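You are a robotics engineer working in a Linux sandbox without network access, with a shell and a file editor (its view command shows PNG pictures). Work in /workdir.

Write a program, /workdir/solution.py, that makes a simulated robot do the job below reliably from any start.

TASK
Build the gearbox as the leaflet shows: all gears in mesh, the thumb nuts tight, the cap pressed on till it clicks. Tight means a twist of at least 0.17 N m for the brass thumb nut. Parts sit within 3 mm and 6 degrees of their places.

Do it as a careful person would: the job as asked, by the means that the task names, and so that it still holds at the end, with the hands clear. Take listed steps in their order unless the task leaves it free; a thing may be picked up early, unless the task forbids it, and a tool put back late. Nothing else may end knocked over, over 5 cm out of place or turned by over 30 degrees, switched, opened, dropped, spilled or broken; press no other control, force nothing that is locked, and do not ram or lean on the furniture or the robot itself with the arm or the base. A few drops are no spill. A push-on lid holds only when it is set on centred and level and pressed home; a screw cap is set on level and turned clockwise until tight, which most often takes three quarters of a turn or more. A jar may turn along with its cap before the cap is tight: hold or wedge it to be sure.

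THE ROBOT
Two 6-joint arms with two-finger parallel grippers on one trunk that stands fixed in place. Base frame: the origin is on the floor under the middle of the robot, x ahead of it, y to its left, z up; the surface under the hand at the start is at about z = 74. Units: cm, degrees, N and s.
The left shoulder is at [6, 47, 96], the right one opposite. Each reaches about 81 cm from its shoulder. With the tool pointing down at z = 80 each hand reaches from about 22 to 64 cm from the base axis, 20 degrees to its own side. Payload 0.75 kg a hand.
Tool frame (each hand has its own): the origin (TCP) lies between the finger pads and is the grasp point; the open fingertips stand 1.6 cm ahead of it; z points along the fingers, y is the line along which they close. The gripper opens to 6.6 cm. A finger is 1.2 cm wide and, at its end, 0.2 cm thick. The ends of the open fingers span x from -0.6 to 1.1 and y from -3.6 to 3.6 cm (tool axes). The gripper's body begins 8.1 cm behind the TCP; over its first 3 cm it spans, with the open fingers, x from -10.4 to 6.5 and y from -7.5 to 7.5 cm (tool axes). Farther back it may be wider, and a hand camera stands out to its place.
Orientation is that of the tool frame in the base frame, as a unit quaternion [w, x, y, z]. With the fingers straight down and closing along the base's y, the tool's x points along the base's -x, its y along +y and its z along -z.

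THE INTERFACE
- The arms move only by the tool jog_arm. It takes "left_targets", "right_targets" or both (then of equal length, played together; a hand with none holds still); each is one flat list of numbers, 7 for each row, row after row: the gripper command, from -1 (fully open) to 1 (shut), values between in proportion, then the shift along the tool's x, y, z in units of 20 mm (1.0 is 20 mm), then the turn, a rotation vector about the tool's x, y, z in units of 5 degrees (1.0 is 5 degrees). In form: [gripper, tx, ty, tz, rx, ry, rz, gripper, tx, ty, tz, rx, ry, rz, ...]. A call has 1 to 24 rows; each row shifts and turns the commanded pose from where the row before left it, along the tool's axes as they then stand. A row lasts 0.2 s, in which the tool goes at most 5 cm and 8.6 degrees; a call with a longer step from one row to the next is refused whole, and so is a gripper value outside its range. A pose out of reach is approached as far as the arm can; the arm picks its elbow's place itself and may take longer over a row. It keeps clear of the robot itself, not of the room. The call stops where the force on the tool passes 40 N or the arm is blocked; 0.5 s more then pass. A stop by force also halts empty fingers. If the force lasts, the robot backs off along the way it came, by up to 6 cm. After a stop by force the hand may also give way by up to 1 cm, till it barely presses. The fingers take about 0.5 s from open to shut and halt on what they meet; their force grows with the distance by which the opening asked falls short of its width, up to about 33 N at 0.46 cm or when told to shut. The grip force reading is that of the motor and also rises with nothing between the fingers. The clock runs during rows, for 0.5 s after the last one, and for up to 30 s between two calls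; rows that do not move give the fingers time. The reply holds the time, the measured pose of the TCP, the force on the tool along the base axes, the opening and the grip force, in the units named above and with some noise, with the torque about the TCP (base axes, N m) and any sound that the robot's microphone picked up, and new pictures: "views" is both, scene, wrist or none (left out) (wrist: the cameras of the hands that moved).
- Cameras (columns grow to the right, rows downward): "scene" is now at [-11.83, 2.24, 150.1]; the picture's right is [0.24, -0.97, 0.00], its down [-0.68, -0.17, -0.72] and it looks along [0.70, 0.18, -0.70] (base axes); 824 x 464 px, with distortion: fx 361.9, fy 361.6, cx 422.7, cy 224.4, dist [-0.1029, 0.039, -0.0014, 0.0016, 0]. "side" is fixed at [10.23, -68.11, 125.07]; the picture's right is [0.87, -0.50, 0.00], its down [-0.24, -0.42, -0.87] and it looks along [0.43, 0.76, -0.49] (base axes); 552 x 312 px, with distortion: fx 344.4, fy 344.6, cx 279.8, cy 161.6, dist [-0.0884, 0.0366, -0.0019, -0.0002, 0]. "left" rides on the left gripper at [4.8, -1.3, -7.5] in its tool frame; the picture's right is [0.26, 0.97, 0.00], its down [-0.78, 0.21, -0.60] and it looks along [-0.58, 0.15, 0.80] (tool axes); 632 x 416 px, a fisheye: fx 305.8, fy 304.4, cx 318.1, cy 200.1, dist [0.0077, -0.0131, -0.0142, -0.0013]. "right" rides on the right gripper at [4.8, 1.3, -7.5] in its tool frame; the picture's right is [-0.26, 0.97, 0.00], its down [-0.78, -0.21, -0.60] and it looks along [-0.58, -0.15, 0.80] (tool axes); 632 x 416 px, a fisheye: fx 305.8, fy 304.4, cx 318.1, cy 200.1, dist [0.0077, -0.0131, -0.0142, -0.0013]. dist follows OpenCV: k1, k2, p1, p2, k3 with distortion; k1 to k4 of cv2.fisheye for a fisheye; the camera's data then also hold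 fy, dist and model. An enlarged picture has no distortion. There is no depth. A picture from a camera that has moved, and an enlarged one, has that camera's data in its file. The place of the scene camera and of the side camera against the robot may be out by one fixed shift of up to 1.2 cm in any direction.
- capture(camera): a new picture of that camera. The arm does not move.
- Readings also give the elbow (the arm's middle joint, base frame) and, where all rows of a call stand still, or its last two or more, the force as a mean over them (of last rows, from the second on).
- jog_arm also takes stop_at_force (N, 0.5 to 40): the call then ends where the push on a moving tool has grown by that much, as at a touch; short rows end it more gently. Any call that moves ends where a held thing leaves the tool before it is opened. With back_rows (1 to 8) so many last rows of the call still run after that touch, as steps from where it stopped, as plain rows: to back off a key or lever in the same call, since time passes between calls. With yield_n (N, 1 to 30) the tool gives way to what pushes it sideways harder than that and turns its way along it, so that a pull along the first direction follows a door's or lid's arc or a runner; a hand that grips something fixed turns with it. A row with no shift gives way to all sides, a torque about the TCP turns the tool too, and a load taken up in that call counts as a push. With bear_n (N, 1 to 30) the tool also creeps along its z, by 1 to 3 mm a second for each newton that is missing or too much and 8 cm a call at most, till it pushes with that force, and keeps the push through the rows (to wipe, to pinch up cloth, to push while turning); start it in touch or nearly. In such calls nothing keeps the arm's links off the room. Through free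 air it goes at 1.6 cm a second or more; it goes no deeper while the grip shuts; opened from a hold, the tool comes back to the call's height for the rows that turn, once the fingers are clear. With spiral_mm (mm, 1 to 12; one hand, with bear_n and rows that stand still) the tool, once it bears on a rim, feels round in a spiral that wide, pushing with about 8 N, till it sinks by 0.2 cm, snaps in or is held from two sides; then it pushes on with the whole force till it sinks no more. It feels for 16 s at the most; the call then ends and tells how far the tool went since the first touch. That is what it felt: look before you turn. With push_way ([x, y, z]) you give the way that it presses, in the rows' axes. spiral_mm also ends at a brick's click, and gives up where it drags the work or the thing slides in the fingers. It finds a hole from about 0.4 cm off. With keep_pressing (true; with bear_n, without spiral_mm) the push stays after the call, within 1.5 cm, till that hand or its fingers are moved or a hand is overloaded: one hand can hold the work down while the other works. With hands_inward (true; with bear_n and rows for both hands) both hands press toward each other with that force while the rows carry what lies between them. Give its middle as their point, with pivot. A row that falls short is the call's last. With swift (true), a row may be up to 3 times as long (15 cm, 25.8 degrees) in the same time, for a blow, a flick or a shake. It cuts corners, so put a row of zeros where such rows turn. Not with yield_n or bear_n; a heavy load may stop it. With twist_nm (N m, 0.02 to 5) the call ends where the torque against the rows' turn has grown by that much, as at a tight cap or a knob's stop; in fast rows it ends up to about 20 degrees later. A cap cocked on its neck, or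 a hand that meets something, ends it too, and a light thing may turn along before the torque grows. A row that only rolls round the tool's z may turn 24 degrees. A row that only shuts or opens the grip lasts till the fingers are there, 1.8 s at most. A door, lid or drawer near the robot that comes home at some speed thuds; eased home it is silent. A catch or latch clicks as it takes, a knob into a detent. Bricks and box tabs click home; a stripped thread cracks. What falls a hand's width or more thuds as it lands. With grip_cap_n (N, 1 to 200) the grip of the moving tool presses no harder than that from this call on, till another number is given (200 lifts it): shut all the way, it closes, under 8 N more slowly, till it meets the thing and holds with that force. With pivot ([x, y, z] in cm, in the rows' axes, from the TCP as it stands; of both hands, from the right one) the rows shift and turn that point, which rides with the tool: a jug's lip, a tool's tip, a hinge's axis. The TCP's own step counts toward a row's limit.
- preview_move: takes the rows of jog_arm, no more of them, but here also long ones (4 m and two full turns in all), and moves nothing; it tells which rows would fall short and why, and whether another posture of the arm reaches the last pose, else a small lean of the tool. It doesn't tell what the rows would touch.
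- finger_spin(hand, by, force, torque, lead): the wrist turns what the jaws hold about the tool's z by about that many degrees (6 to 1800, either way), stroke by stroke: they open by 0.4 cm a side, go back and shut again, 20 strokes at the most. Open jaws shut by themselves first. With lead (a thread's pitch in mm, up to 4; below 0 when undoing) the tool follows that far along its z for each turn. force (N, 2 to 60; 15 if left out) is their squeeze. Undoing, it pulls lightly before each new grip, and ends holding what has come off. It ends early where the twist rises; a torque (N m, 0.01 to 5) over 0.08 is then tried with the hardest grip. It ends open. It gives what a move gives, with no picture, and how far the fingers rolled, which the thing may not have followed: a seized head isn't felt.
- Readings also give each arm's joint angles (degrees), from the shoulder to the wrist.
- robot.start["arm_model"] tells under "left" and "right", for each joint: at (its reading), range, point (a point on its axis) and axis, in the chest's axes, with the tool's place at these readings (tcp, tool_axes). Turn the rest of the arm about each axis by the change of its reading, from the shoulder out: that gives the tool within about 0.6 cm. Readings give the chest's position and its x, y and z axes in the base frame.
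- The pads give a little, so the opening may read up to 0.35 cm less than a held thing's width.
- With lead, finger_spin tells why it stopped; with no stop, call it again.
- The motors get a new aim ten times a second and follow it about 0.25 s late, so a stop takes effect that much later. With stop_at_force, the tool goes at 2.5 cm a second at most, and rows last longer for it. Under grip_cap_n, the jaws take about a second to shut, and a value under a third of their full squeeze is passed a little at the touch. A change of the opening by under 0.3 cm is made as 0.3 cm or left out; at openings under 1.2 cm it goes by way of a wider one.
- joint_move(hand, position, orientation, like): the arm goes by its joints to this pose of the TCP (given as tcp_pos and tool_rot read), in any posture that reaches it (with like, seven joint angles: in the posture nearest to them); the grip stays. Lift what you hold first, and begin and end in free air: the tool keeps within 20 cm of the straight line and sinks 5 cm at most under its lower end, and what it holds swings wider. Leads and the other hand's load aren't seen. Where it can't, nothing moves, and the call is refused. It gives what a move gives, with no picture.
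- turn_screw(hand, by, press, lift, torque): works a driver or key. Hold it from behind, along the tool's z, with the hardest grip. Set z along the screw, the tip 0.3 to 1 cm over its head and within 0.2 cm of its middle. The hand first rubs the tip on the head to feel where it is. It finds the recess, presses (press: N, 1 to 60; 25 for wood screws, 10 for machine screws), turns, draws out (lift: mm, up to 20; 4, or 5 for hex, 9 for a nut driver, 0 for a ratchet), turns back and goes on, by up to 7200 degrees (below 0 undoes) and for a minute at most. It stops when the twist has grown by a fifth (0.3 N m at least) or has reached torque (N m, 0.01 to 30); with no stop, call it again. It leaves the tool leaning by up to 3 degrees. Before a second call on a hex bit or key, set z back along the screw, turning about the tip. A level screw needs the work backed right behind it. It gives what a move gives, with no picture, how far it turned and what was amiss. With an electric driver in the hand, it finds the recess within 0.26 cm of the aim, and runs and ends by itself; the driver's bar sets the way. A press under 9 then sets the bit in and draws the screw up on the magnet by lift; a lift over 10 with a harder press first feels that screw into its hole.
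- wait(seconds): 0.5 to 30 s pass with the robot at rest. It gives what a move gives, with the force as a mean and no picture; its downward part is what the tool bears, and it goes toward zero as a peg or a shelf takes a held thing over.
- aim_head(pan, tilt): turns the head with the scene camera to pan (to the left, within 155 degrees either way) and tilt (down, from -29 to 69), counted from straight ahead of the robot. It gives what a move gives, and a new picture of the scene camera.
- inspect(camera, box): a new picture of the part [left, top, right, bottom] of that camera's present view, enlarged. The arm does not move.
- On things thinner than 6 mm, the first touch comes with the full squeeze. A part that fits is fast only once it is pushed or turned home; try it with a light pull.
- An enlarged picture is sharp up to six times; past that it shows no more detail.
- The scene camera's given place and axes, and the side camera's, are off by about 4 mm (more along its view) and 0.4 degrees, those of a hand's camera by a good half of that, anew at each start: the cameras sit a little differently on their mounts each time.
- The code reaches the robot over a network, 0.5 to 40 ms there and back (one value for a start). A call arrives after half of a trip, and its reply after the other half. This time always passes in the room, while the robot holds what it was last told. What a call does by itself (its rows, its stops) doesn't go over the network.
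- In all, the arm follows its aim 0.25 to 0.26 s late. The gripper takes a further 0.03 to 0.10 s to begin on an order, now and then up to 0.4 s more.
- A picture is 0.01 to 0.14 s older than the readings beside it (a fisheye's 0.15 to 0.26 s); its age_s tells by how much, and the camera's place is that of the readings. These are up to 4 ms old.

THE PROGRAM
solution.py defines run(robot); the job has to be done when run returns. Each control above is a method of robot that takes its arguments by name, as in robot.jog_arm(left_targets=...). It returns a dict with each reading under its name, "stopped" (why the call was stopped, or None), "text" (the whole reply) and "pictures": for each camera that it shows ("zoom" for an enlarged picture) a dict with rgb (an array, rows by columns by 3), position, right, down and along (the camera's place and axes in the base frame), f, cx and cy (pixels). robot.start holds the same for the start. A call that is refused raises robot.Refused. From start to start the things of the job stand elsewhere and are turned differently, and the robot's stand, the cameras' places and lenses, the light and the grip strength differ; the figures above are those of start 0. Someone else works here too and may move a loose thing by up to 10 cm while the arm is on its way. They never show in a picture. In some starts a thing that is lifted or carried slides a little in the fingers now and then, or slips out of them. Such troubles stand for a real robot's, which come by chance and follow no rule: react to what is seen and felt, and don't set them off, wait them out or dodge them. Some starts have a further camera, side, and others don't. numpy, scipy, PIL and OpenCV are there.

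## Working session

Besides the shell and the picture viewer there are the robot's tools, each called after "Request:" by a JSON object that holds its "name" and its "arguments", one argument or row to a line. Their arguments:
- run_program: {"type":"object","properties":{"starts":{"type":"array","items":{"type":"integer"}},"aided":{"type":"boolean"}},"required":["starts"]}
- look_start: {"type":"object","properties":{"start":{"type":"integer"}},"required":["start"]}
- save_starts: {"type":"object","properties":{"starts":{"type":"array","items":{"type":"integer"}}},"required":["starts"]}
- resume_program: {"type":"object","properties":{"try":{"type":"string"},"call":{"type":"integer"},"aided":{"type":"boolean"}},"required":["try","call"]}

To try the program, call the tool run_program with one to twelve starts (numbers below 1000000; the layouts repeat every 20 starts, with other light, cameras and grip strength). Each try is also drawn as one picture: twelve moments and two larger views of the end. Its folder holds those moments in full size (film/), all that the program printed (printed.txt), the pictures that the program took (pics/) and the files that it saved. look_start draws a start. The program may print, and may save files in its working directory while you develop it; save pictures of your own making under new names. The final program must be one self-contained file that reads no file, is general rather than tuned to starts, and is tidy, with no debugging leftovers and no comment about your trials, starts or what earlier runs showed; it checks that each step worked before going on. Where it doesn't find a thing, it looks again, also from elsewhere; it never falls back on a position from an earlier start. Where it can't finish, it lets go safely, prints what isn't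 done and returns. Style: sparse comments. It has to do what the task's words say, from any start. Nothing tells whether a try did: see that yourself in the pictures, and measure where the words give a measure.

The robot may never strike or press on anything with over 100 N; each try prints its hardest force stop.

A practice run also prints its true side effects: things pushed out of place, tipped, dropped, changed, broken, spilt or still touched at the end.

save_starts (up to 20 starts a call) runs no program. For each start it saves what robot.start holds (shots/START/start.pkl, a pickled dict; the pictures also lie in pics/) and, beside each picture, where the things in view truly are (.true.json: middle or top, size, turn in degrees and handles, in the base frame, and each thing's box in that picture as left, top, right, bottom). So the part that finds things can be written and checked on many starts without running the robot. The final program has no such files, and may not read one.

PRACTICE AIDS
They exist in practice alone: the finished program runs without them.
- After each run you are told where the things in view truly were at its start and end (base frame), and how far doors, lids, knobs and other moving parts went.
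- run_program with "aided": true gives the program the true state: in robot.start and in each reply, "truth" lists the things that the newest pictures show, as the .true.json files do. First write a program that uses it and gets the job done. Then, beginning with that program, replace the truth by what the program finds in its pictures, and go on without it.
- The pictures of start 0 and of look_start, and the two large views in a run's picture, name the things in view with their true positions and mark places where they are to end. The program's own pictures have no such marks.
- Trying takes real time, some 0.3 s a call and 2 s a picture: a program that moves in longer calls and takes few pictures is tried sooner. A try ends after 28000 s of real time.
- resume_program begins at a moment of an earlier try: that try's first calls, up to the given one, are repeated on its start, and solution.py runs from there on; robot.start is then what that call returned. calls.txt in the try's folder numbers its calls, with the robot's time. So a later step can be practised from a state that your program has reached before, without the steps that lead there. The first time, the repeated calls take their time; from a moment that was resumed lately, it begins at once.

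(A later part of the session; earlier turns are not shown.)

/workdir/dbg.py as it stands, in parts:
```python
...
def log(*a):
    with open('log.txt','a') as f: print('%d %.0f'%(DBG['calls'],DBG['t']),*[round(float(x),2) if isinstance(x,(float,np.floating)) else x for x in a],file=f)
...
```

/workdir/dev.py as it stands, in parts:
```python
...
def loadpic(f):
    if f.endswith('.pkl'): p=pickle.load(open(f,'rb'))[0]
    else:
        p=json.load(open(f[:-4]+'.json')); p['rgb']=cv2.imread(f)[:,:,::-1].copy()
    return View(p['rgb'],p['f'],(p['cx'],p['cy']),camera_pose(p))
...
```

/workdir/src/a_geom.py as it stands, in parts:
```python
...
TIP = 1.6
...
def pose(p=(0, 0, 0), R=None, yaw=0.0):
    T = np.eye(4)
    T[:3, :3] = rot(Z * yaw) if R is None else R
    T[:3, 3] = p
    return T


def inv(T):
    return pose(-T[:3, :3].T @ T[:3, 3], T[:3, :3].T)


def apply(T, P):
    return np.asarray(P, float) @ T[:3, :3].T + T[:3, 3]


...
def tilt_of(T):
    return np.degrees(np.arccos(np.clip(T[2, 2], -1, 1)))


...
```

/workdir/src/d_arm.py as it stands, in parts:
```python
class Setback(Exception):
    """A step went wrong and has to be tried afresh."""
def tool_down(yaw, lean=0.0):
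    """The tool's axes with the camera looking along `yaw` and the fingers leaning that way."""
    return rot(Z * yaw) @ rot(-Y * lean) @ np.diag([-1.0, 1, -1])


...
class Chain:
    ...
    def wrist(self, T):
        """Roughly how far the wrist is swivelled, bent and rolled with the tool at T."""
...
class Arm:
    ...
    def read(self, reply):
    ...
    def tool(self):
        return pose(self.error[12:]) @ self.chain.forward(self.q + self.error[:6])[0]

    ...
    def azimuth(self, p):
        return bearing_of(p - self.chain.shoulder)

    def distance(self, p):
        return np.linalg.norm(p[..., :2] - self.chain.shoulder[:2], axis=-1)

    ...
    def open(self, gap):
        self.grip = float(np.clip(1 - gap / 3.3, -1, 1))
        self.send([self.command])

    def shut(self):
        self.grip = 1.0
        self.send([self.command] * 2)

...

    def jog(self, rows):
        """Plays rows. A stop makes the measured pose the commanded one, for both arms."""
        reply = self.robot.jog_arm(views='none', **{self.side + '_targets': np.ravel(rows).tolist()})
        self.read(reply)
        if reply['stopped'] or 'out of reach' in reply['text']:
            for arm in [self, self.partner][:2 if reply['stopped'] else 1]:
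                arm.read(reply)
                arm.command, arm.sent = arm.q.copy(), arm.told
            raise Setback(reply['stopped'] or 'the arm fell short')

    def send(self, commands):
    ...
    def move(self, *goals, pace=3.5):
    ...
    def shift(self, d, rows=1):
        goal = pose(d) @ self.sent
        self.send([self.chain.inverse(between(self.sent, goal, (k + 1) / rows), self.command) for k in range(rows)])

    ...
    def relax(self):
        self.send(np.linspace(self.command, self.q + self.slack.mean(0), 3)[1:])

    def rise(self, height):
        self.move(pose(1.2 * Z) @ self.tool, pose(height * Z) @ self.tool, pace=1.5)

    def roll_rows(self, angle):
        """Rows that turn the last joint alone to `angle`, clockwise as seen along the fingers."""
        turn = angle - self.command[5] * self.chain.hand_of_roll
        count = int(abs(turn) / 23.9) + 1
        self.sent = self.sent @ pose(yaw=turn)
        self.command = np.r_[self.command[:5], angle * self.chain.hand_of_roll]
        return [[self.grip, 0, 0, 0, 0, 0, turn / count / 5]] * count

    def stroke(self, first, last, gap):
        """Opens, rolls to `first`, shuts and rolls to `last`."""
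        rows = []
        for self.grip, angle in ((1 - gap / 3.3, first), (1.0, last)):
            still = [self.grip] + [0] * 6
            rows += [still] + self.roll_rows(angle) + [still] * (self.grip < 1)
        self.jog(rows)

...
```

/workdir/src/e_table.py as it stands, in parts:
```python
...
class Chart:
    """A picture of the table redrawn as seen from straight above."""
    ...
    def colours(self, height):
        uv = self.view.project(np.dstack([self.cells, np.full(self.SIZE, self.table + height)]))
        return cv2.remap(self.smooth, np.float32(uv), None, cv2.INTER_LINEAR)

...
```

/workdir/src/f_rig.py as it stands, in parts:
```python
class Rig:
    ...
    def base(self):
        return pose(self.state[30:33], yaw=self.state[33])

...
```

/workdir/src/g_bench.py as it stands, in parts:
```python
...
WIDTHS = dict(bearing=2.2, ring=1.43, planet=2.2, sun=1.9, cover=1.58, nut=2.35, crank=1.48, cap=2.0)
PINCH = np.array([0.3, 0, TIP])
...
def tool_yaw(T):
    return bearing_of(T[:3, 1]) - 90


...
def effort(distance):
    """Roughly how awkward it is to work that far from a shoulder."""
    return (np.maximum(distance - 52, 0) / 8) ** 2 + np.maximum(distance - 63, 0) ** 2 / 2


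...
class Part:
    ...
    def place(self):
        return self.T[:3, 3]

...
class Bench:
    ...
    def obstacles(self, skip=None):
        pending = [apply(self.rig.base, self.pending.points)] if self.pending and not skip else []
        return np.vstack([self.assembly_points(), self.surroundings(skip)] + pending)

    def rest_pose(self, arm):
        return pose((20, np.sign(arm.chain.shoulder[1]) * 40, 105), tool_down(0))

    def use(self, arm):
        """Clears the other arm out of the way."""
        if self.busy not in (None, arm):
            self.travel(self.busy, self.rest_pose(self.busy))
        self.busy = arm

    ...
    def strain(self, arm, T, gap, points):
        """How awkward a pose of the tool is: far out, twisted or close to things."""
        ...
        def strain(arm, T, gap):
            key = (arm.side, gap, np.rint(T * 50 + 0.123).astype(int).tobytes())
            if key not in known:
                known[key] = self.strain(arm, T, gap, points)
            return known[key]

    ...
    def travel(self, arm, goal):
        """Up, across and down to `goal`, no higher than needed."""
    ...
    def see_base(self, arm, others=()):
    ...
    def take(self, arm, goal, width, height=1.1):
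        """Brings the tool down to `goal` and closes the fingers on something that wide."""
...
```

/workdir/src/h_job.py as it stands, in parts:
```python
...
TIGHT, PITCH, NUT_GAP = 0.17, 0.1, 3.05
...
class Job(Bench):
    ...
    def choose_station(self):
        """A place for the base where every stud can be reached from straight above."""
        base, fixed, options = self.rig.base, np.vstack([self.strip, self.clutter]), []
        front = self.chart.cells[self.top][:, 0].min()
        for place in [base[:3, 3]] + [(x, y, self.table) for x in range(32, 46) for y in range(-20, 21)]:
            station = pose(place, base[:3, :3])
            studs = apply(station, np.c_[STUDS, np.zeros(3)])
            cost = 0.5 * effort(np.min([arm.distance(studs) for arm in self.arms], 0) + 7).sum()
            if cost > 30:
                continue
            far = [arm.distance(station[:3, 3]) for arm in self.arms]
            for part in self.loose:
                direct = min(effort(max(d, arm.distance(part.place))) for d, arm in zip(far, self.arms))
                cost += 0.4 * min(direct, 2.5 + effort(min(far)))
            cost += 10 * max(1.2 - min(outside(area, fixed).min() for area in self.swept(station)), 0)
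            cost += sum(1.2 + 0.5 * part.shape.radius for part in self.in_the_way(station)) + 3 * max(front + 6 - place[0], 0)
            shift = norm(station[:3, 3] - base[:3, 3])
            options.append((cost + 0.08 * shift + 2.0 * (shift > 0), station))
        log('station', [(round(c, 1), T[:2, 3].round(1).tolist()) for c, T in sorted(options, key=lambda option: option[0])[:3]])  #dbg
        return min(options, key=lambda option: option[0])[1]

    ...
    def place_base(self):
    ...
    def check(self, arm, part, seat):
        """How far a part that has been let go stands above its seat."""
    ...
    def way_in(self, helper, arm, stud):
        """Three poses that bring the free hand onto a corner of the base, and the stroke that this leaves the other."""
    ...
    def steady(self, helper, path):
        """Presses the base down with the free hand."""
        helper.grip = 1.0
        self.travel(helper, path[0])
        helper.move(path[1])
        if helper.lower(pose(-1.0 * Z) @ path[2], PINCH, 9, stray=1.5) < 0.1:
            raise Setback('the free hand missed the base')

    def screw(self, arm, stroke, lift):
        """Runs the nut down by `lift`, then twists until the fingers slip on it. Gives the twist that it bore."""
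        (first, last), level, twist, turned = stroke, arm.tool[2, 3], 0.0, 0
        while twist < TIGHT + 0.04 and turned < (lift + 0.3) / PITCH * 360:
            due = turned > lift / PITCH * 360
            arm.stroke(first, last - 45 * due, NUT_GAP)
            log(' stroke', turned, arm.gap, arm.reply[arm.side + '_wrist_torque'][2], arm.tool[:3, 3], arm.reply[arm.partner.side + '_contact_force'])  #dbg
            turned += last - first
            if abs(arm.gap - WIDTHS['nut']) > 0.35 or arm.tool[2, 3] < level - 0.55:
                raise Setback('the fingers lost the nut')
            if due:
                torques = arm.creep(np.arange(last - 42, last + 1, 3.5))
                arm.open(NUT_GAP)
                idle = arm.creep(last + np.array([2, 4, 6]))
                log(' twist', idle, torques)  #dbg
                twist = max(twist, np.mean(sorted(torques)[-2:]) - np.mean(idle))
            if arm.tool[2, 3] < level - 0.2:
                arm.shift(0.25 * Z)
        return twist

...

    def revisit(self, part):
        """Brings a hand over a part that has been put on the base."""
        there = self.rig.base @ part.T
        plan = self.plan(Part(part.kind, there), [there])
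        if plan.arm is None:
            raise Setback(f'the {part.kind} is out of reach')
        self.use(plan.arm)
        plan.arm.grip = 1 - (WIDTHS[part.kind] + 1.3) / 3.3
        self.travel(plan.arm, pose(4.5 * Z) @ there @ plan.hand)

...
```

```bash
cd /workdir; cat t15.py; cat v/t15.txt | cut -c1-260 | head -70; grep -n -E "stroke|twist|STOP|STEADY" runs/033_start105/log.txt | cut -c1-250 | head -60
```

```text
exec(open('dev.py').read())
exec(open('dbg.py').read())
def log(*a): pass
class FR:
    def __init__(s,st): s.start=st
for s in [int(a) for a in sys.argv[1:]] or range(100,120):
    v=loadpic(f'data/{s}/scene.pkl'); e=pickle.load(open(f'data/{s}/scene.pkl','rb'))[1]
    job=Job(FR(e['start'])); base=Chart(v,74).find('base',1)[0]; job.rig=Rig(job.arms,base); job.head_error=np.eye(4)
    job.survey(v); t=time.time(); S=job.choose_station()
    bl=job.in_the_way(S)
    studs=apply(S,np.c_[STUDS,np.full(3,4.7)])
    out=[(p.kind,[(q[:2].tolist(),round(c,1)) for q,c in job.free_spots(p,S[:3,3],job.swept(S))[:1]]) for p in bl]
    room=min(outside(a,np.vstack([job.strip,job.clutter])).min() for a in job.swept(S))
    job.rig.state[30:32]=S[:2,3]; job.loose=[p for p in job.loose if p.kind in('crank','cap') and p not in bl]; w=[]
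    for st in studs:
        k=int(np.argmin([a.distance(st) for a in job.arms])); c,_,stroke=job.way_in(job.arms[1-k],job.arms[k],st); w.append((round(c,1),stroke and stroke[1]-stroke[0]))
    print(str((s,base[:2,3].round(0),round(yaw_of(base)),'->',S[:2,3],'studs',np.min([a.distance(studs) for a in job.arms],0).round(1),'room %.1f'%room,w,out)).replace('np.float64','').replace('array',''),flush=True)
(100, ([52.,  2.]), -104, '->', ([34.,  4.]), 'studs', ([55.3, 50.5, 48.3]), 'room 1.9', [((3.8), 95), ((3.2), 143), ((2.9), 95)], [('planet', [([42.0, 33.0], (1.0))]), ('nut', [([46.0, 18.0], (0.4))])])
(101, ([53., -7.]), -83, '->', ([ 45., -10.]), 'studs', ([53.4, 57.6, 50.5]), 'room 1.3', [((1.5), 167), ((13.9), 167), ((17.8), 119)], [('planet', [([51.0, -22.0], (0.8))])])
(102, ([51.,  3.]), -90, '->', ([36.,  5.]), 'studs', ([55.8, 50. , 49.3]), 'room 2.1', [((20.9), 167), ((3.3), 119), ((5.2), 95)], [('crank', [([31.0, 22.0], (1.8))]), ('planet', [([31.0, 22.0], (0.2))]), ('planet', [([31.0, 22.0], (0.5))])])
(103, ([53.,  1.]), -89, '->', ([44., -8.]), 'studs', ([53.6, 58.5, 51.5]), 'room 2.2', [((1.5), 167), ((15.8), 167), ((15.4), 119)], [('cap', [([30.0, 0.0], (0.6))]), ('nut', [([47.0, -24.0], (0.4))])])
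(104, ([55., -3.]), -91, '->', ([40., -1.]), 'studs', ([55.6, 57.2, 54.9]), 'room 2.0', [((3.2), 167), ((3.3), 119), ((4.5), 95)], [('crank', [([46.0, 15.0], (2.5))]), ('planet', [([49.0, -16.0], (1.1))])])
(105, ([47.,  3.]), -79, '->', ([45., 12.]), 'studs', ([56.6, 50.9, 50. ]), 'room 4.8', [((11.0), 167), ((1.7), 167), ((25.7), 143)], [('nut', [([40.0, 37.0], (0.7))])])
(106, ([ 52., -10.]), -95, '->', ([ 43., -10.]), 'studs', ([51.1, 56.5, 49.7]), 'room 3.1', [((1.7), 167), ((16.3), 167), ((23.6), 95)], [('planet', [([44.0, -23.0], (0.4))])])
(107, ([ 51., -10.]), -94, '->', ([ 43., -13.]), 'studs', ([49.2, 54.3, 47.4]), 'room 3.2', [((1.5), 167), ((14.3), 167), ((29.3), 167)], [('crank', [([47.0, -42.0], (1.1))])])
(108, ([58.,  1.]), -82, '->', ([40.,  6.]), 'studs', ([57.5, 51.4, 51.2]), 'room 1.9', [((7.0), 167), ((2.4), 167), ((14.9), 95)], [('crank', [([47.0, -27.0], (70.4))]), ('planet', [([46.0, 29.0], (1.8))]), ('planet', [([46.0, 29.0], (1.6))]), ('nut', [([46.0
(109, ([47.,  6.]), -79, '->', ([38., -1.]), 'studs', ([55.2, 55.2, 53.1]), 'room 2.5', [((2.9), 167), ((3.0), 167), ((3.4), 95)], [('planet', [([35.0, 28.0], (1.4))])])
(110, ([53.,  4.]), -92, '->', ([35.,  1.]), 'studs', ([54. , 52.7, 52.1]), 'room 2.5', [((3.2), 119), ((3.5), 119), ((3.8), 95)], [('crank', [([41.0, 29.0], (1.7))]), ('planet', [([42.0, 19.0], (0.2))]), ('cap', [([28.0, 14.0], (0.4))]), ('nut', [([48.0, -21.
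(111, ([57., -2.]), -94, '->', ([39.,  0.]), 'studs', ([55.5, 56.1, 54.8]), 'room 3.9', [((3.5), 167), ((2.9), 143), ((3.5), 95)], [('sun', [([43.0, -14.0], (1.2))]), ('crank', [([63.0, 15.0], (13.3))]), ('planet', [([44.0, 14.0], (1.8))]), ('cap', [([43.0, -1
(112, ([53., -6.]), -88, '->', ([35.,  0.]), 'studs', ([53.5, 53.2, 53. ]), 'room 1.4', [((3.3), 119), ((3.1), 119), ((4.2), 95)], [('crank', [([44.0, -30.0], (1.7))]), ('planet', [([44.0, -28.0], (0.8))]), ('nut', [([39.0, -17.0], (0.4))])])
(113, ([53.,  7.]), -81, '->', ([44., 11.]), 'studs', ([56.5, 50.9, 49.9]), 'room 2.9', [((13.5), 167), ((1.8), 167), ((26.8), 143)], [('cap', [([32.0, 6.0], (0.3))])])
(114, ([51.,  1.]), -90, '->', ([ 43., -10.]), 'studs', ([51.4, 56.4, 49.4]), 'room 1.4', [((1.5), 167), ((13.8), 167), ((19.5), 119)], [('planet', [([45.0, -29.0], (0.5))]), ('cap', [([46.0, -27.0], (0.6))])])
(115, ([54., -9.]), -82, '->', ([ 42., -10.]), 'studs', ([51.2, 55.5, 48.4]), 'room 1.5', [((1.5), 167), ((19.8), 167), ((8.4), 119)], [('planet', [([29.0, -23.0], (0.4))]), ('nut', [([28.0, -4.0], (0.4))])])
(116, ([53.,  2.]), -92, '->', ([35.,  8.]), 'studs', ([52.8, 47.2, 46.1]), 'room 1.2', [((22.8), 167), ((3.7), 167), ((6.3), 119)], [('crank', [([39.0, 28.0], (0.6))]), ('planet', [([38.0, 25.0], (1.2))]), ('planet', [([38.0, 25.0], (0.4))])])
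(117, ([51., -9.]), -90, '->', ([36., -5.]), 'studs', ([50. , 55.8, 49.3]), 'room 5.4', [((2.7), 167), ((16.1), 167), ((5.0), 95)], [('crank', [([41.0, -33.0], (0.9))]), ('planet', [([40.0, -32.0], (0.6))])])
(118, ([53.,  1.]), -2, '->', ([ 45., -20.]), 'studs', ([51.6, 45.9, 45. ]), 'room -1.0', [((7.4), 167), ((42.1), 167), ((5.1), 167)], [('cover', []), ('nut', [([36.0, -2.0], (1.1))]), ('nut', [([36.0, -3.0], (0.8))]), ('nut', [([36.0, -3.0], (0.9))])])
(119, ([55., -5.]), -90, '->', ([41., -1.]), 'studs', ([56.3, 57.8, 55.4]), 'room 1.9', [((3.0), 167), ((3.2), 167), ((5.7), 95)], [('sun', [([49.0, -22.0], (2.2))]), ('crank', [([47.0, 24.0], (2.5))]), ('planet', [([49.0, -22.0], (1.8))]), ('planet', [([47.0,
27:570 577 STEADY [np.float64(4.14054568715585)] left (-160, 10) [34.9  -7.24 75.38] 22.0 [ 22.48  23.61 106.68]
45:591 610  stroke False 2.3 -9.14 0.09 [41.11  3.73 81.02]
46:595 617  stroke False 2.24 -9.37 0.03 [41.09  3.63 80.73]
47:599 623  stroke False 2.27 -9.31 0.04 [41.06  3.72 80.48]
48:603 630  stroke False 2.27 -9.13 0.07 [40.98  3.7  80.52]
49:607 636   STOPPED jog_arm stopped in row 5 (left hand): the torque grew by the amount asked; the commanded pose is now the measured one
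50:607 636  stroke True 2.1 97.11 -0.07 [40.96  3.75 80.31]
51:633 657  twist 0.03 [0.05, 0.1, 0.01, 0.09, 0.09, 0.03, 0.02, 0.06, 0.08, -0.02, 0.1, 0.07, 0.12, 0.05, 0.19, 0.15, 0.31, 0.28] 23.0
64:656 689 STEADY [np.float64(4.0231688795840705)] left (-160, 10) [34.94 -7.27 75.4 ] 22.0 [ 22.45  23.65 106.72]
88:685 728   STOPPED jog_arm stopped in row 2 (left hand): the torque grew by the amount asked; the commanded pose is now the measured one
89:685 728  stroke True 1.93 88.89 0.02 [41.1   4.41 78.35]
90:691 736   STOPPED jog_arm stopped in row 1 (left hand): the held thing left the tool; the commanded pose is now the measured one
100:710 762 STEADY [np.float64(4.261784668936257)] left (-160, -25) [33.68 -6.04 75.43] 38.0 [54.63 46.87 25.32]
123:736 800  stroke False 2.24 25.34 0.05 [41.06  4.24 80.9 ]
124:740 806  stroke False 2.27 25.9 0.04 [41.06  4.27 80.52]
125:744 810   STOPPED jog_arm stopped in row 2 (left hand): the torque grew by the amount asked; the commanded pose is now the measured one
126:744 810  stroke True 2.21 151.71 -0.22 [40.94  4.33 80.36]
127:748 814   STOPPED jog_arm stopped in row 1 (left hand): the held thing left the tool; the commanded pose is now the measured one
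137:767 841 STEADY [np.float64(4.0993654238722055)] left (-160, 10) [33.87 -5.69 75.44] 38.0 [69.49 31.39 22.  ]
146:780 872  stroke False 2.3 -9.38 0.13 [40.99  4.77 80.9 ]
147:784 878  stroke False 2.27 -9.18 0.0 [40.94  4.75 80.67]
148:788 885  stroke False 2.24 -9.21 0.03 [40.98  4.9  80.57]
149:792 892  stroke False 2.27 -9.2 -0.01 [40.82  4.9  80.4 ]
150:796 900  stroke False 2.24 -9.38 0.03 [41.05  5.05 80.45]
151:800 907  stroke False 2.27 -9.5 0.02 [40.92  4.82 80.39]
152:804 914  stroke False 2.24 -9.39 0.12 [40.89  4.96 80.38]
153:808 922   STOPPED jog_arm stopped in row 8 (left hand): the torque grew by the amount asked; the commanded pose is now the measured one
154:808 922  stroke True 2.3 4.9 -0.1 [40.9   4.93 80.38]
155:834 943  twist 0.04 [0.2, 0.08, 0.14, 0.11, 0.16, 0.29, 0.32, 0.16, 0.29, 0.29, 0.29, 0.26, 0.12, 0.19, 0.3, 0.21, 0.19, 0.07] 22.5
166:857 976 STEADY [np.float64(4.474189756114948)] left (-160, -60) [40.43 -5.25 75.45] 38.0 [49.99 50.45 46.67]
181:876 1009   STOPPED jog_arm stopped in row 2 (left hand): the torque grew by the amount asked; the commanded pose is now the measured one
182:876 1009  stroke True 2.21 74.98 -0.22 [40.77  4.86 81.08]
183:899 1028   STOPPED jog_arm stopped in row 1 (left hand): the held thing left the tool; the commanded pose is now the measured one
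193:918 1055 STEADY [np.float64(3.1900389392123762)] left (-160, 10) [29.68  2.14 75.44] 30.0 [34.92 21.49 24.82]
206:934 1085   STOPPED jog_arm stopped in row 3 (left hand): the torque grew by the amount asked; the commanded pose is now the measured one
207:934 1085  stroke True 2.18 64.81 -0.22 [41.28  5.93 81.01]
208:960 1106  twist 0.04 [0.19, 0.02, 0.06, 0.11, 0.1, 0.33, 0.34, 0.31, 0.31, 0.26, 0.13, 0.11, 0.09, 0.19, 0.19, 0.22, -0.01, 0.02] 23.0
238:999 1148 STEADY [np.float64(3.3255223001667558)] left (-160, -60) [39.51 -3.96 75.42] 30.0 [41.27 34.81 39.49]
256:1020 1180  stroke False 2.3 62.01 0.11 [34.77  6.86 81.06]
257:1024 1186  stroke False 2.3 61.19 0.03 [34.72  6.89 81.  ]
258:1028 1191  stroke False 2.24 61.5 0.04 [34.67  6.87 80.99]
259:1032 1197  stroke False 2.24 61.4 0.03 [34.69  6.9  80.93]
260:1036 1203  stroke False 2.3 61.4 0.01 [34.68  6.89 80.87]
261:1040 1208  stroke False 2.24 61.69 0.06 [34.63  6.88 80.82]
262:1044 1213  stroke False 2.24 61.81 0.04 [34.76  6.93 80.79]
263:1048 1219  stroke False 2.24 61.58 0.11 [34.61  6.89 80.72]
264:1052 1224  stroke False 2.3 61.83 0.03 [34.68  6.9  80.72]
265:1056 1230  stroke False 2.24 61.62 0.09 [34.68  6.9  80.67]
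266:1060 1235  stroke False 2.24 61.57 0.06 [34.75  6.94 80.63]
267:1064 1240  stroke False 2.3 61.88 0.03 [34.74  6.93 80.62]
268:1068 1245  stroke False 2.3 61.62 0.04 [34.72  6.92 80.59]
269:1072 1251  stroke False 2.24 61.7 0.0 [34.7   6.91 80.58]
270:1076 1256  stroke False 2.27 61.61 0.05 [34.72  6.94 80.56]
271:1080 1261  stroke False 2.3 61.59 0.04 [34.69  6.95 80.54]
272:1084 1266  stroke False 2.24 61.51 0.01 [34.68  6.93 80.53]
273:1088 1272  stroke False 2.24 61.45 0.06 [34.68  6.93 80.5 ]
274:1092 1277  stroke False 2.3 61.52 0.01 [34.71  6.93 80.52]
275:1096 1282  stroke False 2.27 61.46 0.09 [34.68  6.94 80.47]
276:1100 1288  stroke False 2.24 61.4 0.0 [34.67  6.94 80.49]
277:1104 1293  stroke False 2.3 61.59 0.05 [34.69  6.95 80.47]
```

```bash
cd /workdir; python3 - <<'E'
import re
p='src/h_job.py'; s=open(p).read()
s=s.replace("""            cost = 0.5 * effort(np.min([arm.distance(studs) for arm in self.arms], 0) + 7).sum()
            if cost > 30:
                continue
""","""            cost = 0.5 * effort(np.min([arm.distance(studs) for arm in self.arms], 0) + 7).sum()
            if cost > 30:
                continue
            cost += min(3 * max(abs(place[1]) - 2, 0), 15)
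""")
open(p,'w').write(s)
E
(python3 t15.py $(seq 100 109) > v/t15a.txt 2>&1 &) ; timeout 560 python3 t15.py $(seq 110 119) > v/t15b.txt 2>&1; sleep 5; cat v/t15a.txt v/t15b.txt | cut -c1-330
```

```text
(100, ([52.,  2.]), -104, '->', ([42.,  1.]), 'studs', ([57.6, 58. , 55.2]), 'room 2.2', [((2.6), 167), ((2.4), 167), ((3.8), 95)], [])
(101, ([53., -7.]), -83, '->', ([34., -2.]), 'studs', ([51.6, 54. , 50.5]), 'room 2.9', [((4.0), 119), ((3.7), 119), ((3.7), 95)], [('crank', [([51.0, -21.0], (3.2))]), ('planet', [([51.0, -21.0], (0.6))]), ('planet', [([51.0, -21.0], (0.7))]), ('planet', [([51.0, -21.0], (0.9))])])
(102, ([51.,  3.]), -90, '->', ([41.,  0.]), 'studs', ([57.1, 57. , 56.2]), 'room 1.1', [((3.0), 143), ((3.1), 167), ((5.2), 95)], [('crank', [([31.0, 22.0], (2.5))]), ('planet', [([31.0, 22.0], (1.2))])])
(103, ([53.,  1.]), -89, '->', ([42., -1.]), 'studs', ([57.1, 58.4, 55.9]), 'room 1.2', [((2.7), 167), ((2.7), 167), ((6.3), 95)], [('sun', [([30.0, 0.0], (1.4))]), ('crank', [([35.0, 23.0], (1.5))]), ('cap', [([30.0, 0.0], (1.2))])])
(104, ([55., -3.]), -91, '->', ([40., -1.]), 'studs', ([55.6, 57.2, 54.9]), 'room 2.0', [((3.2), 167), ((3.3), 119), ((4.5), 95)], [('crank', [([46.0, 15.0], (2.5))]), ('planet', [([49.0, -16.0], (1.1))])])
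(105, ([47.,  3.]), -79, '->', ([41.,  0.]), 'studs', ([57.9, 56.3, 55.6]), 'room 2.5', [((2.9), 167), ((2.8), 167), ((4.4), 95)], [])
(106, ([ 52., -10.]), -95, '->', ([36., -2.]), 'studs', ([52. , 55.9, 52.2]), 'room 4.9', [((3.2), 119), ((3.5), 119), ((4.9), 95)], [('crank', [([41.0, 18.0], (1.8))]), ('planet', [([44.0, -23.0], (0.5))]), ('planet', [([44.0, -23.0], (0.7))])])
(107, ([ 51., -10.]), -94, '->', ([35., -2.]), 'studs', ([51.5, 55.3, 51.6]), 'room 6.1', [((3.1), 119), ((3.5), 119), ((5.1), 95)], [('crank', [([47.0, -42.0], (1.1))]), ('planet', [([29.0, -23.0], (0.5))]), ('cap', [([29.0, -22.0], (0.8))])])
(108, ([58.,  1.]), -82, '->', ([40.,  5.]), 'studs', ([58.2, 52.1, 52. ]), 'room 1.2', [((5.4), 167), ((2.5), 167), ((14.6), 95)], [('crank', [([47.0, -27.0], (70.1))]), ('planet', [([46.0, 29.0], (1.8))]), ('planet', [([46.0, 29.0], (1.6))]), ('nut', [([46.0, 29.0], (2.0))])])
(109, ([47.,  6.]), -79, '->', ([38., -1.]), 'studs', ([55.2, 55.2, 53.1]), 'room 2.5', [((2.9), 167), ((3.0), 167), ((3.4), 95)], [('planet', [([35.0, 28.0], (1.4))])])
(110, ([53.,  4.]), -92, '->', ([35.,  1.]), 'studs', ([54. , 52.7, 52.1]), 'room 2.5', [((3.2), 119), ((3.5), 119), ((3.8), 95)], [('crank', [([41.0, 29.0], (1.7))]), ('planet', [([42.0, 19.0], (0.2))]), ('cap', [([28.0, 14.0], (0.4))]), ('nut', [([48.0, -21.0], (0.9))])])
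(111, ([57., -2.]), -94, '->', ([39.,  0.]), 'studs', ([55.5, 56.1, 54.8]), 'room 3.9', [((3.5), 167), ((2.9), 143), ((3.5), 95)], [('sun', [([43.0, -14.0], (1.2))]), ('crank', [([63.0, 15.0], (13.3))]), ('planet', [([44.0, 14.0], (1.8))]), ('cap', [([43.0, -14.0], (0.7))])])
(112, ([53., -6.]), -88, '->', ([35.,  0.]), 'studs', ([53.5, 53.2, 53. ]), 'room 1.4', [((3.3), 119), ((3.1), 119), ((4.2), 95)], [('crank', [([44.0, -30.0], (1.7))]), ('planet', [([44.0, -28.0], (0.8))]), ('nut', [([39.0, -17.0], (0.4))])])
(113, ([53.,  7.]), -81, '->', ([40.,  0.]), 'studs', ([57. , 55.8, 55.1]), 'room 1.7', [((2.9), 167), ((3.4), 143), ((4.0), 95)], [('cap', [([40.0, 18.0], (0.7))]), ('nut', [([41.0, -13.0], (1.0))]), ('nut', [([39.0, -13.0], (0.7))])])
(114, ([51.,  1.]), -90, '->', ([36.,  3.]), 'studs', ([56.4, 51.6, 51. ]), 'room 1.2', [((3.3), 119), ((3.2), 119), ((4.7), 95)], [('sun', [([32.0, 20.0], (0.3))]), ('crank', [([32.0, 20.0], (0.7))]), ('cap', [([47.0, -13.0], (1.0))]), ('nut', [([29.0, 16.0], (0.9))])])
(115, ([54., -9.]), -82, '->', ([35., -2.]), 'studs', ([52.3, 54.5, 50.9]), 'room 4.0', [((3.7), 143), ((3.7), 119), ((4.3), 95)], [('sun', [([40.0, 16.0], (0.6))]), ('planet', [([29.0, -23.0], (0.5))]), ('planet', [([40.0, 16.0], (0.8))]), ('nut', [([29.0, -22.0], (0.5))]), ('nut', [([29.0, -22.0], (0.4))])])
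(116, ([53.,  2.]), -92, '->', ([42.,  0.]), 'studs', ([57.6, 57.9, 56.6]), 'room 1.5', [((2.8), 167), ((2.8), 143), ((5.4), 95)], [('crank', [([36.0, 19.0], (1.0))]), ('planet', [([34.0, 18.0], (1.9))])])
(117, ([51., -9.]), -90, '->', ([38., -2.]), 'studs', ([53.6, 56.7, 52.9]), 'room 6.2', [((3.0), 119), ((3.4), 119), ((5.1), 95)], [('crank', [([41.0, -33.0], (1.0))]), ('planet', [([40.0, -32.0], (0.8))]), ('planet', [([33.0, 17.0], (1.3))])])
(118, ([53.,  1.]), -2, '->', ([ 45., -20.]), 'studs', ([51.6, 45.9, 45. ]), 'room -1.0', [((7.4), 167), ((42.1), 167), ((5.1), 167)], [('cover', []), ('nut', [([36.0, -2.0], (1.1))]), ('nut', [([36.0, -3.0], (0.8))]), ('nut', [([36.0, -3.0], (0.9))])])
(119, ([55., -5.]), -90, '->', ([41., -1.]), 'studs', ([56.3, 57.8, 55.4]), 'room 1.9', [((3.0), 167), ((3.2), 167), ((5.7), 95)], [('sun', [([49.0, -22.0], (2.2))]), ('crank', [([47.0, 24.0], (2.5))]), ('planet', [([49.0, -22.0], (1.8))]), ('planet', [([47.0, 24.0], (1.6))])])
```

```bash
cd /workdir; python3 - <<'E'
p='src/h_job.py'; s=open(p).read()
a=s.index("    def screw(self"); b=s.index("    def revisit(self")
new='''    def straddle(self, arm, seat, height, ahead):
        """Brings the open fingers down around a nut, their tips `height` over its seat and `ahead` of the roll axis."""
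        self.see_base(arm)
        tips = pose((self.rig.base @ seat)[:3, 3] + height * Z, tool_down(tool_yaw(arm.tool)))
        self.take(arm, tips @ pose((-ahead, 0, -TIP)), WIDTHS['nut'], 1.6)
        arm.relax()

    def run_down(self, arm, stroke, lift):
        """Turns the nut stroke by stroke until it resists."""
        level = arm.tool[2, 3]
        for _ in range(int((lift + 0.2) / PITCH * 360 / np.ptp(stroke)) + 1):
            arm.regrip(stroke[0], NUT_GAP)
            if abs(arm.gap - WIDTHS['nut']) > 0.35 or arm.tool[2, 3] < level - 0.55:
                raise Setback('the fingers lost the nut')
            try:
                arm.jog(arm.roll_rows(stroke[1]), twist_nm=0.16)
            except Setback:
                return
            log(' stroke', arm.gap, arm.reply[arm.side + '_wrist_torque'][2], arm.tool[:3, 3], arm.reply[arm.partner.side + '_contact_force'])  #dbg
            if arm.tool[2, 3] < level - 0.2:
                arm.shift(0.25 * Z)

    def wring(self, arm):
        """Turns the nut on in small steps until it is well tight. Gives the twist that it bore."""
        arm.open(NUT_GAP)
        idle, torques = np.mean([arm.creep(2) for _ in range(4)]), [0]
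        arm.shut()
        for _ in range(15):
            torques.append(arm.creep(3) - idle)
            twist = np.mean(sorted(torques)[-2:])
            if twist > TIGHT + 0.09:
                break
        log(' twist', idle, np.array(torques), arm.gap, arm.reply[arm.side + '_finger_force'], arm.reply[arm.partner.side + '_contact_force'])  #dbg
        return twist

    def access(self, nut, seat):
        """The cost, the hand that turns, the one that holds, the latter's way in and the stroke."""
        stud, points, options = (self.rig.base @ seat)[:3, 3], self.obstacles(nut), []
        for arm, helper in (self.arms, self.arms[::-1]):
            cost = self.strain(arm, pose(stud + (0.7 + TIP) * Z, tool_down(arm.azimuth(stud))), NUT_GAP, points)
            if cost < 10:
                more, path, stroke = self.way_in(helper, arm, stud)
                options.append((cost + more, arm, helper, path, stroke))
        return min(options, key=lambda option: option[0], default=[np.inf] * 5)

    def tighten(self, nut, seat):
        """Screws a nut home with one hand while the other holds the base."""
        cost, arm, helper, path, stroke = self.access(nut, seat)
        if cost > 20:
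            self.place_base(anew=True)
            raise Setback('the hands could not get at the nut')
        log('STEADY', cost, arm.side, stroke, apply(path[2], PINCH), tilt_of(-path[2]), helper.chain.wrist(path[2]))  #dbg
        planned, lift = self.rig.base, max(nut.place[2] - seat[2, 3], 0)
        stud, middle = (planned @ seat)[:3, 3], np.mean(stroke)
        self.use(arm)
        arm.grip = 1 - (NUT_GAP + 0.4) / 3.3
        self.travel(arm, pose(stud + 7 * Z, tool_down(arm.azimuth(stud))))
        self.see_base(arm)
        arm.jog(arm.roll_rows(middle))
        self.straddle(arm, seat, max(lift + 0.2, 0.7), 0.05)
        path = [self.rig.base @ inv(planned) @ T for T in path]
        self.steady(helper, path)
        pressing = helper.command
        for _ in range(3):
            if lift > 0.05:
                self.run_down(arm, stroke, lift)
            arm.open(NUT_GAP + 0.4)
            helper.send([pressing])
            arm.jog(arm.roll_rows(middle - 25))
            self.straddle(arm, seat, 0.7, 0.25)
            twist, lift = self.wring(arm), max(lift, 0.1)
            arm.open(NUT_GAP + 0.4)
            if twist > TIGHT + 0.04:
                break
            arm.jog(arm.roll_rows(middle))
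            self.straddle(arm, seat, 0.7, 0.05)
        helper.relax()
        helper.move(path[1], path[0])
        self.travel(helper, self.rest_pose(helper))
        arm.rise(4.5)
        arm.jog(arm.roll_rows(0))
        if self.check(arm, nut, seat) > 0.15 or twist < TIGHT + 0.04:
            raise Setback('the nut is not tight')
        print(f'nut tightened to {twist:.2f} N m')

'''
s=s[:a]+new+s[b:]
open(p,'w').write(s)

p='src/d_arm.py'; s=open(p).read()
s=s.replace('''    def jog(self, rows):''','''    def jog(self, rows, **stops):''').replace("np.ravel(rows).tolist()})","np.ravel(rows).tolist()}, **stops)")
a=s.index("    def stroke(self")
s=s[:a]+'''    def regrip(self, angle, gap):
        """Opens, rolls to `angle` and shuts."""
        self.grip, still = 1 - gap / 3.3, [0] * 6
        self.jog([[self.grip] + still] + self.roll_rows(angle) + [[self.grip] + still, [1.0] + still])
        self.grip = 1.0

    def creep(self, turn):
        """Rolls on a little and gives the torque."""
        self.jog(self.roll_rows(self.command[5] * self.chain.hand_of_roll + turn))
        return self.reply[self.side + '_wrist_torque'][2]
'''
open(p,'w').write(s)
E
cat dev.py; ls runs/033_start105/s | tail -5; grep -n "twist_nm" -r runs/033_start105/calls.txt | head -3 | cut -c1-300
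```

```text
import pickle, json, glob, sys, os, time
for f in [f[9:] for f in sorted(glob.glob('/workdir/src/*.py'))]: exec(open('/workdir/'+f).read())
np.set_printoptions(suppress=True,linewidth=200,precision=2)
def loadpic(f):
    if f.endswith('.pkl'): p=pickle.load(open(f,'rb'))[0]
    else:
        p=json.load(open(f[:-4]+'.json')); p['rgb']=cv2.imread(f)[:,:,::-1].copy()
    return View(p['rgb'],p['f'],(p['cx'],p['cy']),camera_pose(p))
def darkmask(v):
    m=np.uint8(cv2.GaussianBlur(v.rgb,(0,0),2).max(2)<48)
    m=cv2.morphologyEx(m,cv2.MORPH_OPEN,np.ones((9,9),np.uint8))
    n,l,st,_=cv2.connectedComponentsWithStats(m)
    for i in range(1,n):
        if st[i,4]>8000: v.masked|=np.uint8(l==i)
    v.masked=cv2.dilate(v.masked,np.ones((15,15),np.uint8))
def draw(v,parts,T,others=(),im=None,s=1,col=None):
    if im is None: im=cv2.resize(v.rgb[:,:,::-1],None,fx=s,fy=s,interpolation=cv2.INTER_CUBIC).copy()
    P,D=v.visible(parts,T,others)
    if len(P)==0: return im
    uv,n=v.normals(P,D,T); m,st=v.nearest_edges(uv,n,2)
    for (u,w),a,b in zip(uv,m,st):
        cv2.circle(im,(int(((u+.5)*s-.5)*16),int(((w+.5)*s-.5)*16)),16,col or ((0,255,0) if abs(a)<1 and b>.4 else (255,0,255)),-1,cv2.LINE_AA,4)
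    return im
def tile(ims,cols,out,maxw=1900):
    h=max(i.shape[0] for i in ims); w=max(i.shape[1] for i in ims); rows=(len(ims)+cols-1)//cols
    M=np.zeros((rows*h,cols*w,3),np.uint8)
    for k,i in enumerate(ims):
        r,c=divmod(k,cols); M[r*h:r*h+i.shape[0],c*w:c*w+i.shape[1]]=i
    if M.shape[1]>maxw: M=cv2.resize(M,None,fx=maxw/M.shape[1],fy=maxw/M.shape[1],interpolation=cv2.INTER_AREA)
    cv2.imwrite(out,M)
KIND={'gearbox base':'base','skate bearing':'bearing','ring gear':'ring','planet gear':'planet','sun gear':'sun','three-armed cover':'cover','hand crank':'crank','brass thumb nut':'nut','shaft cap':'cap'}
def true_pose(t):
    k=KIND[t['name']]; p=np.r_[t['centre'][:2],t['foot_top_z'][0]]
    if k=='base': p=p+1.4*heading(t['yaw'])
    if k=='crank': p=p-2.25*heading(t['yaw'])
    if k=='cover': return k,pose(p-1.3*heading(t['yaw']-90),yaw=t['yaw']-90)
    return k,pose(p,yaw=t['yaw'])
I4=np.eye(4)
1178_base.pk
1178_mnut.jpg
1178_mnut.pk
1181_base.jpg
1181_base.pk
```

```bash
cd /workdir; cat > t19.py <<'E'
exec(open('dev.py').read())
ims=[]
for s in (108,111,118):
    v=loadpic(f'data/{s}/scene.pkl'); ch=Chart(v,74)
    im=np.ascontiguousarray(ch.colours(0)[::-1,::-1,::-1]); im=cv2.resize(im,None,fx=2.5,fy=2.5)
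    for x in range(20,80,10):
        r=int((230-(x-18)/0.25)*2.5); cv2.line(im,(0,r),(20,r),(0,0,255),1); cv2.putText(im,str(x),(22,r),0,0.4,(0,0,255))
    for y in range(-50,60,10):
        c=int((480-(y+60)/0.25)*2.5); cv2.line(im,(c,560),(c,575),(0,0,255),1); cv2.putText(im,str(y),(c-8,555),0,0.4,(0,0,255))
    ims.append(im)
cv2.imwrite('v/lay.png',np.vstack(ims))
E
python3 t19.py
```

```text
(no output)
```

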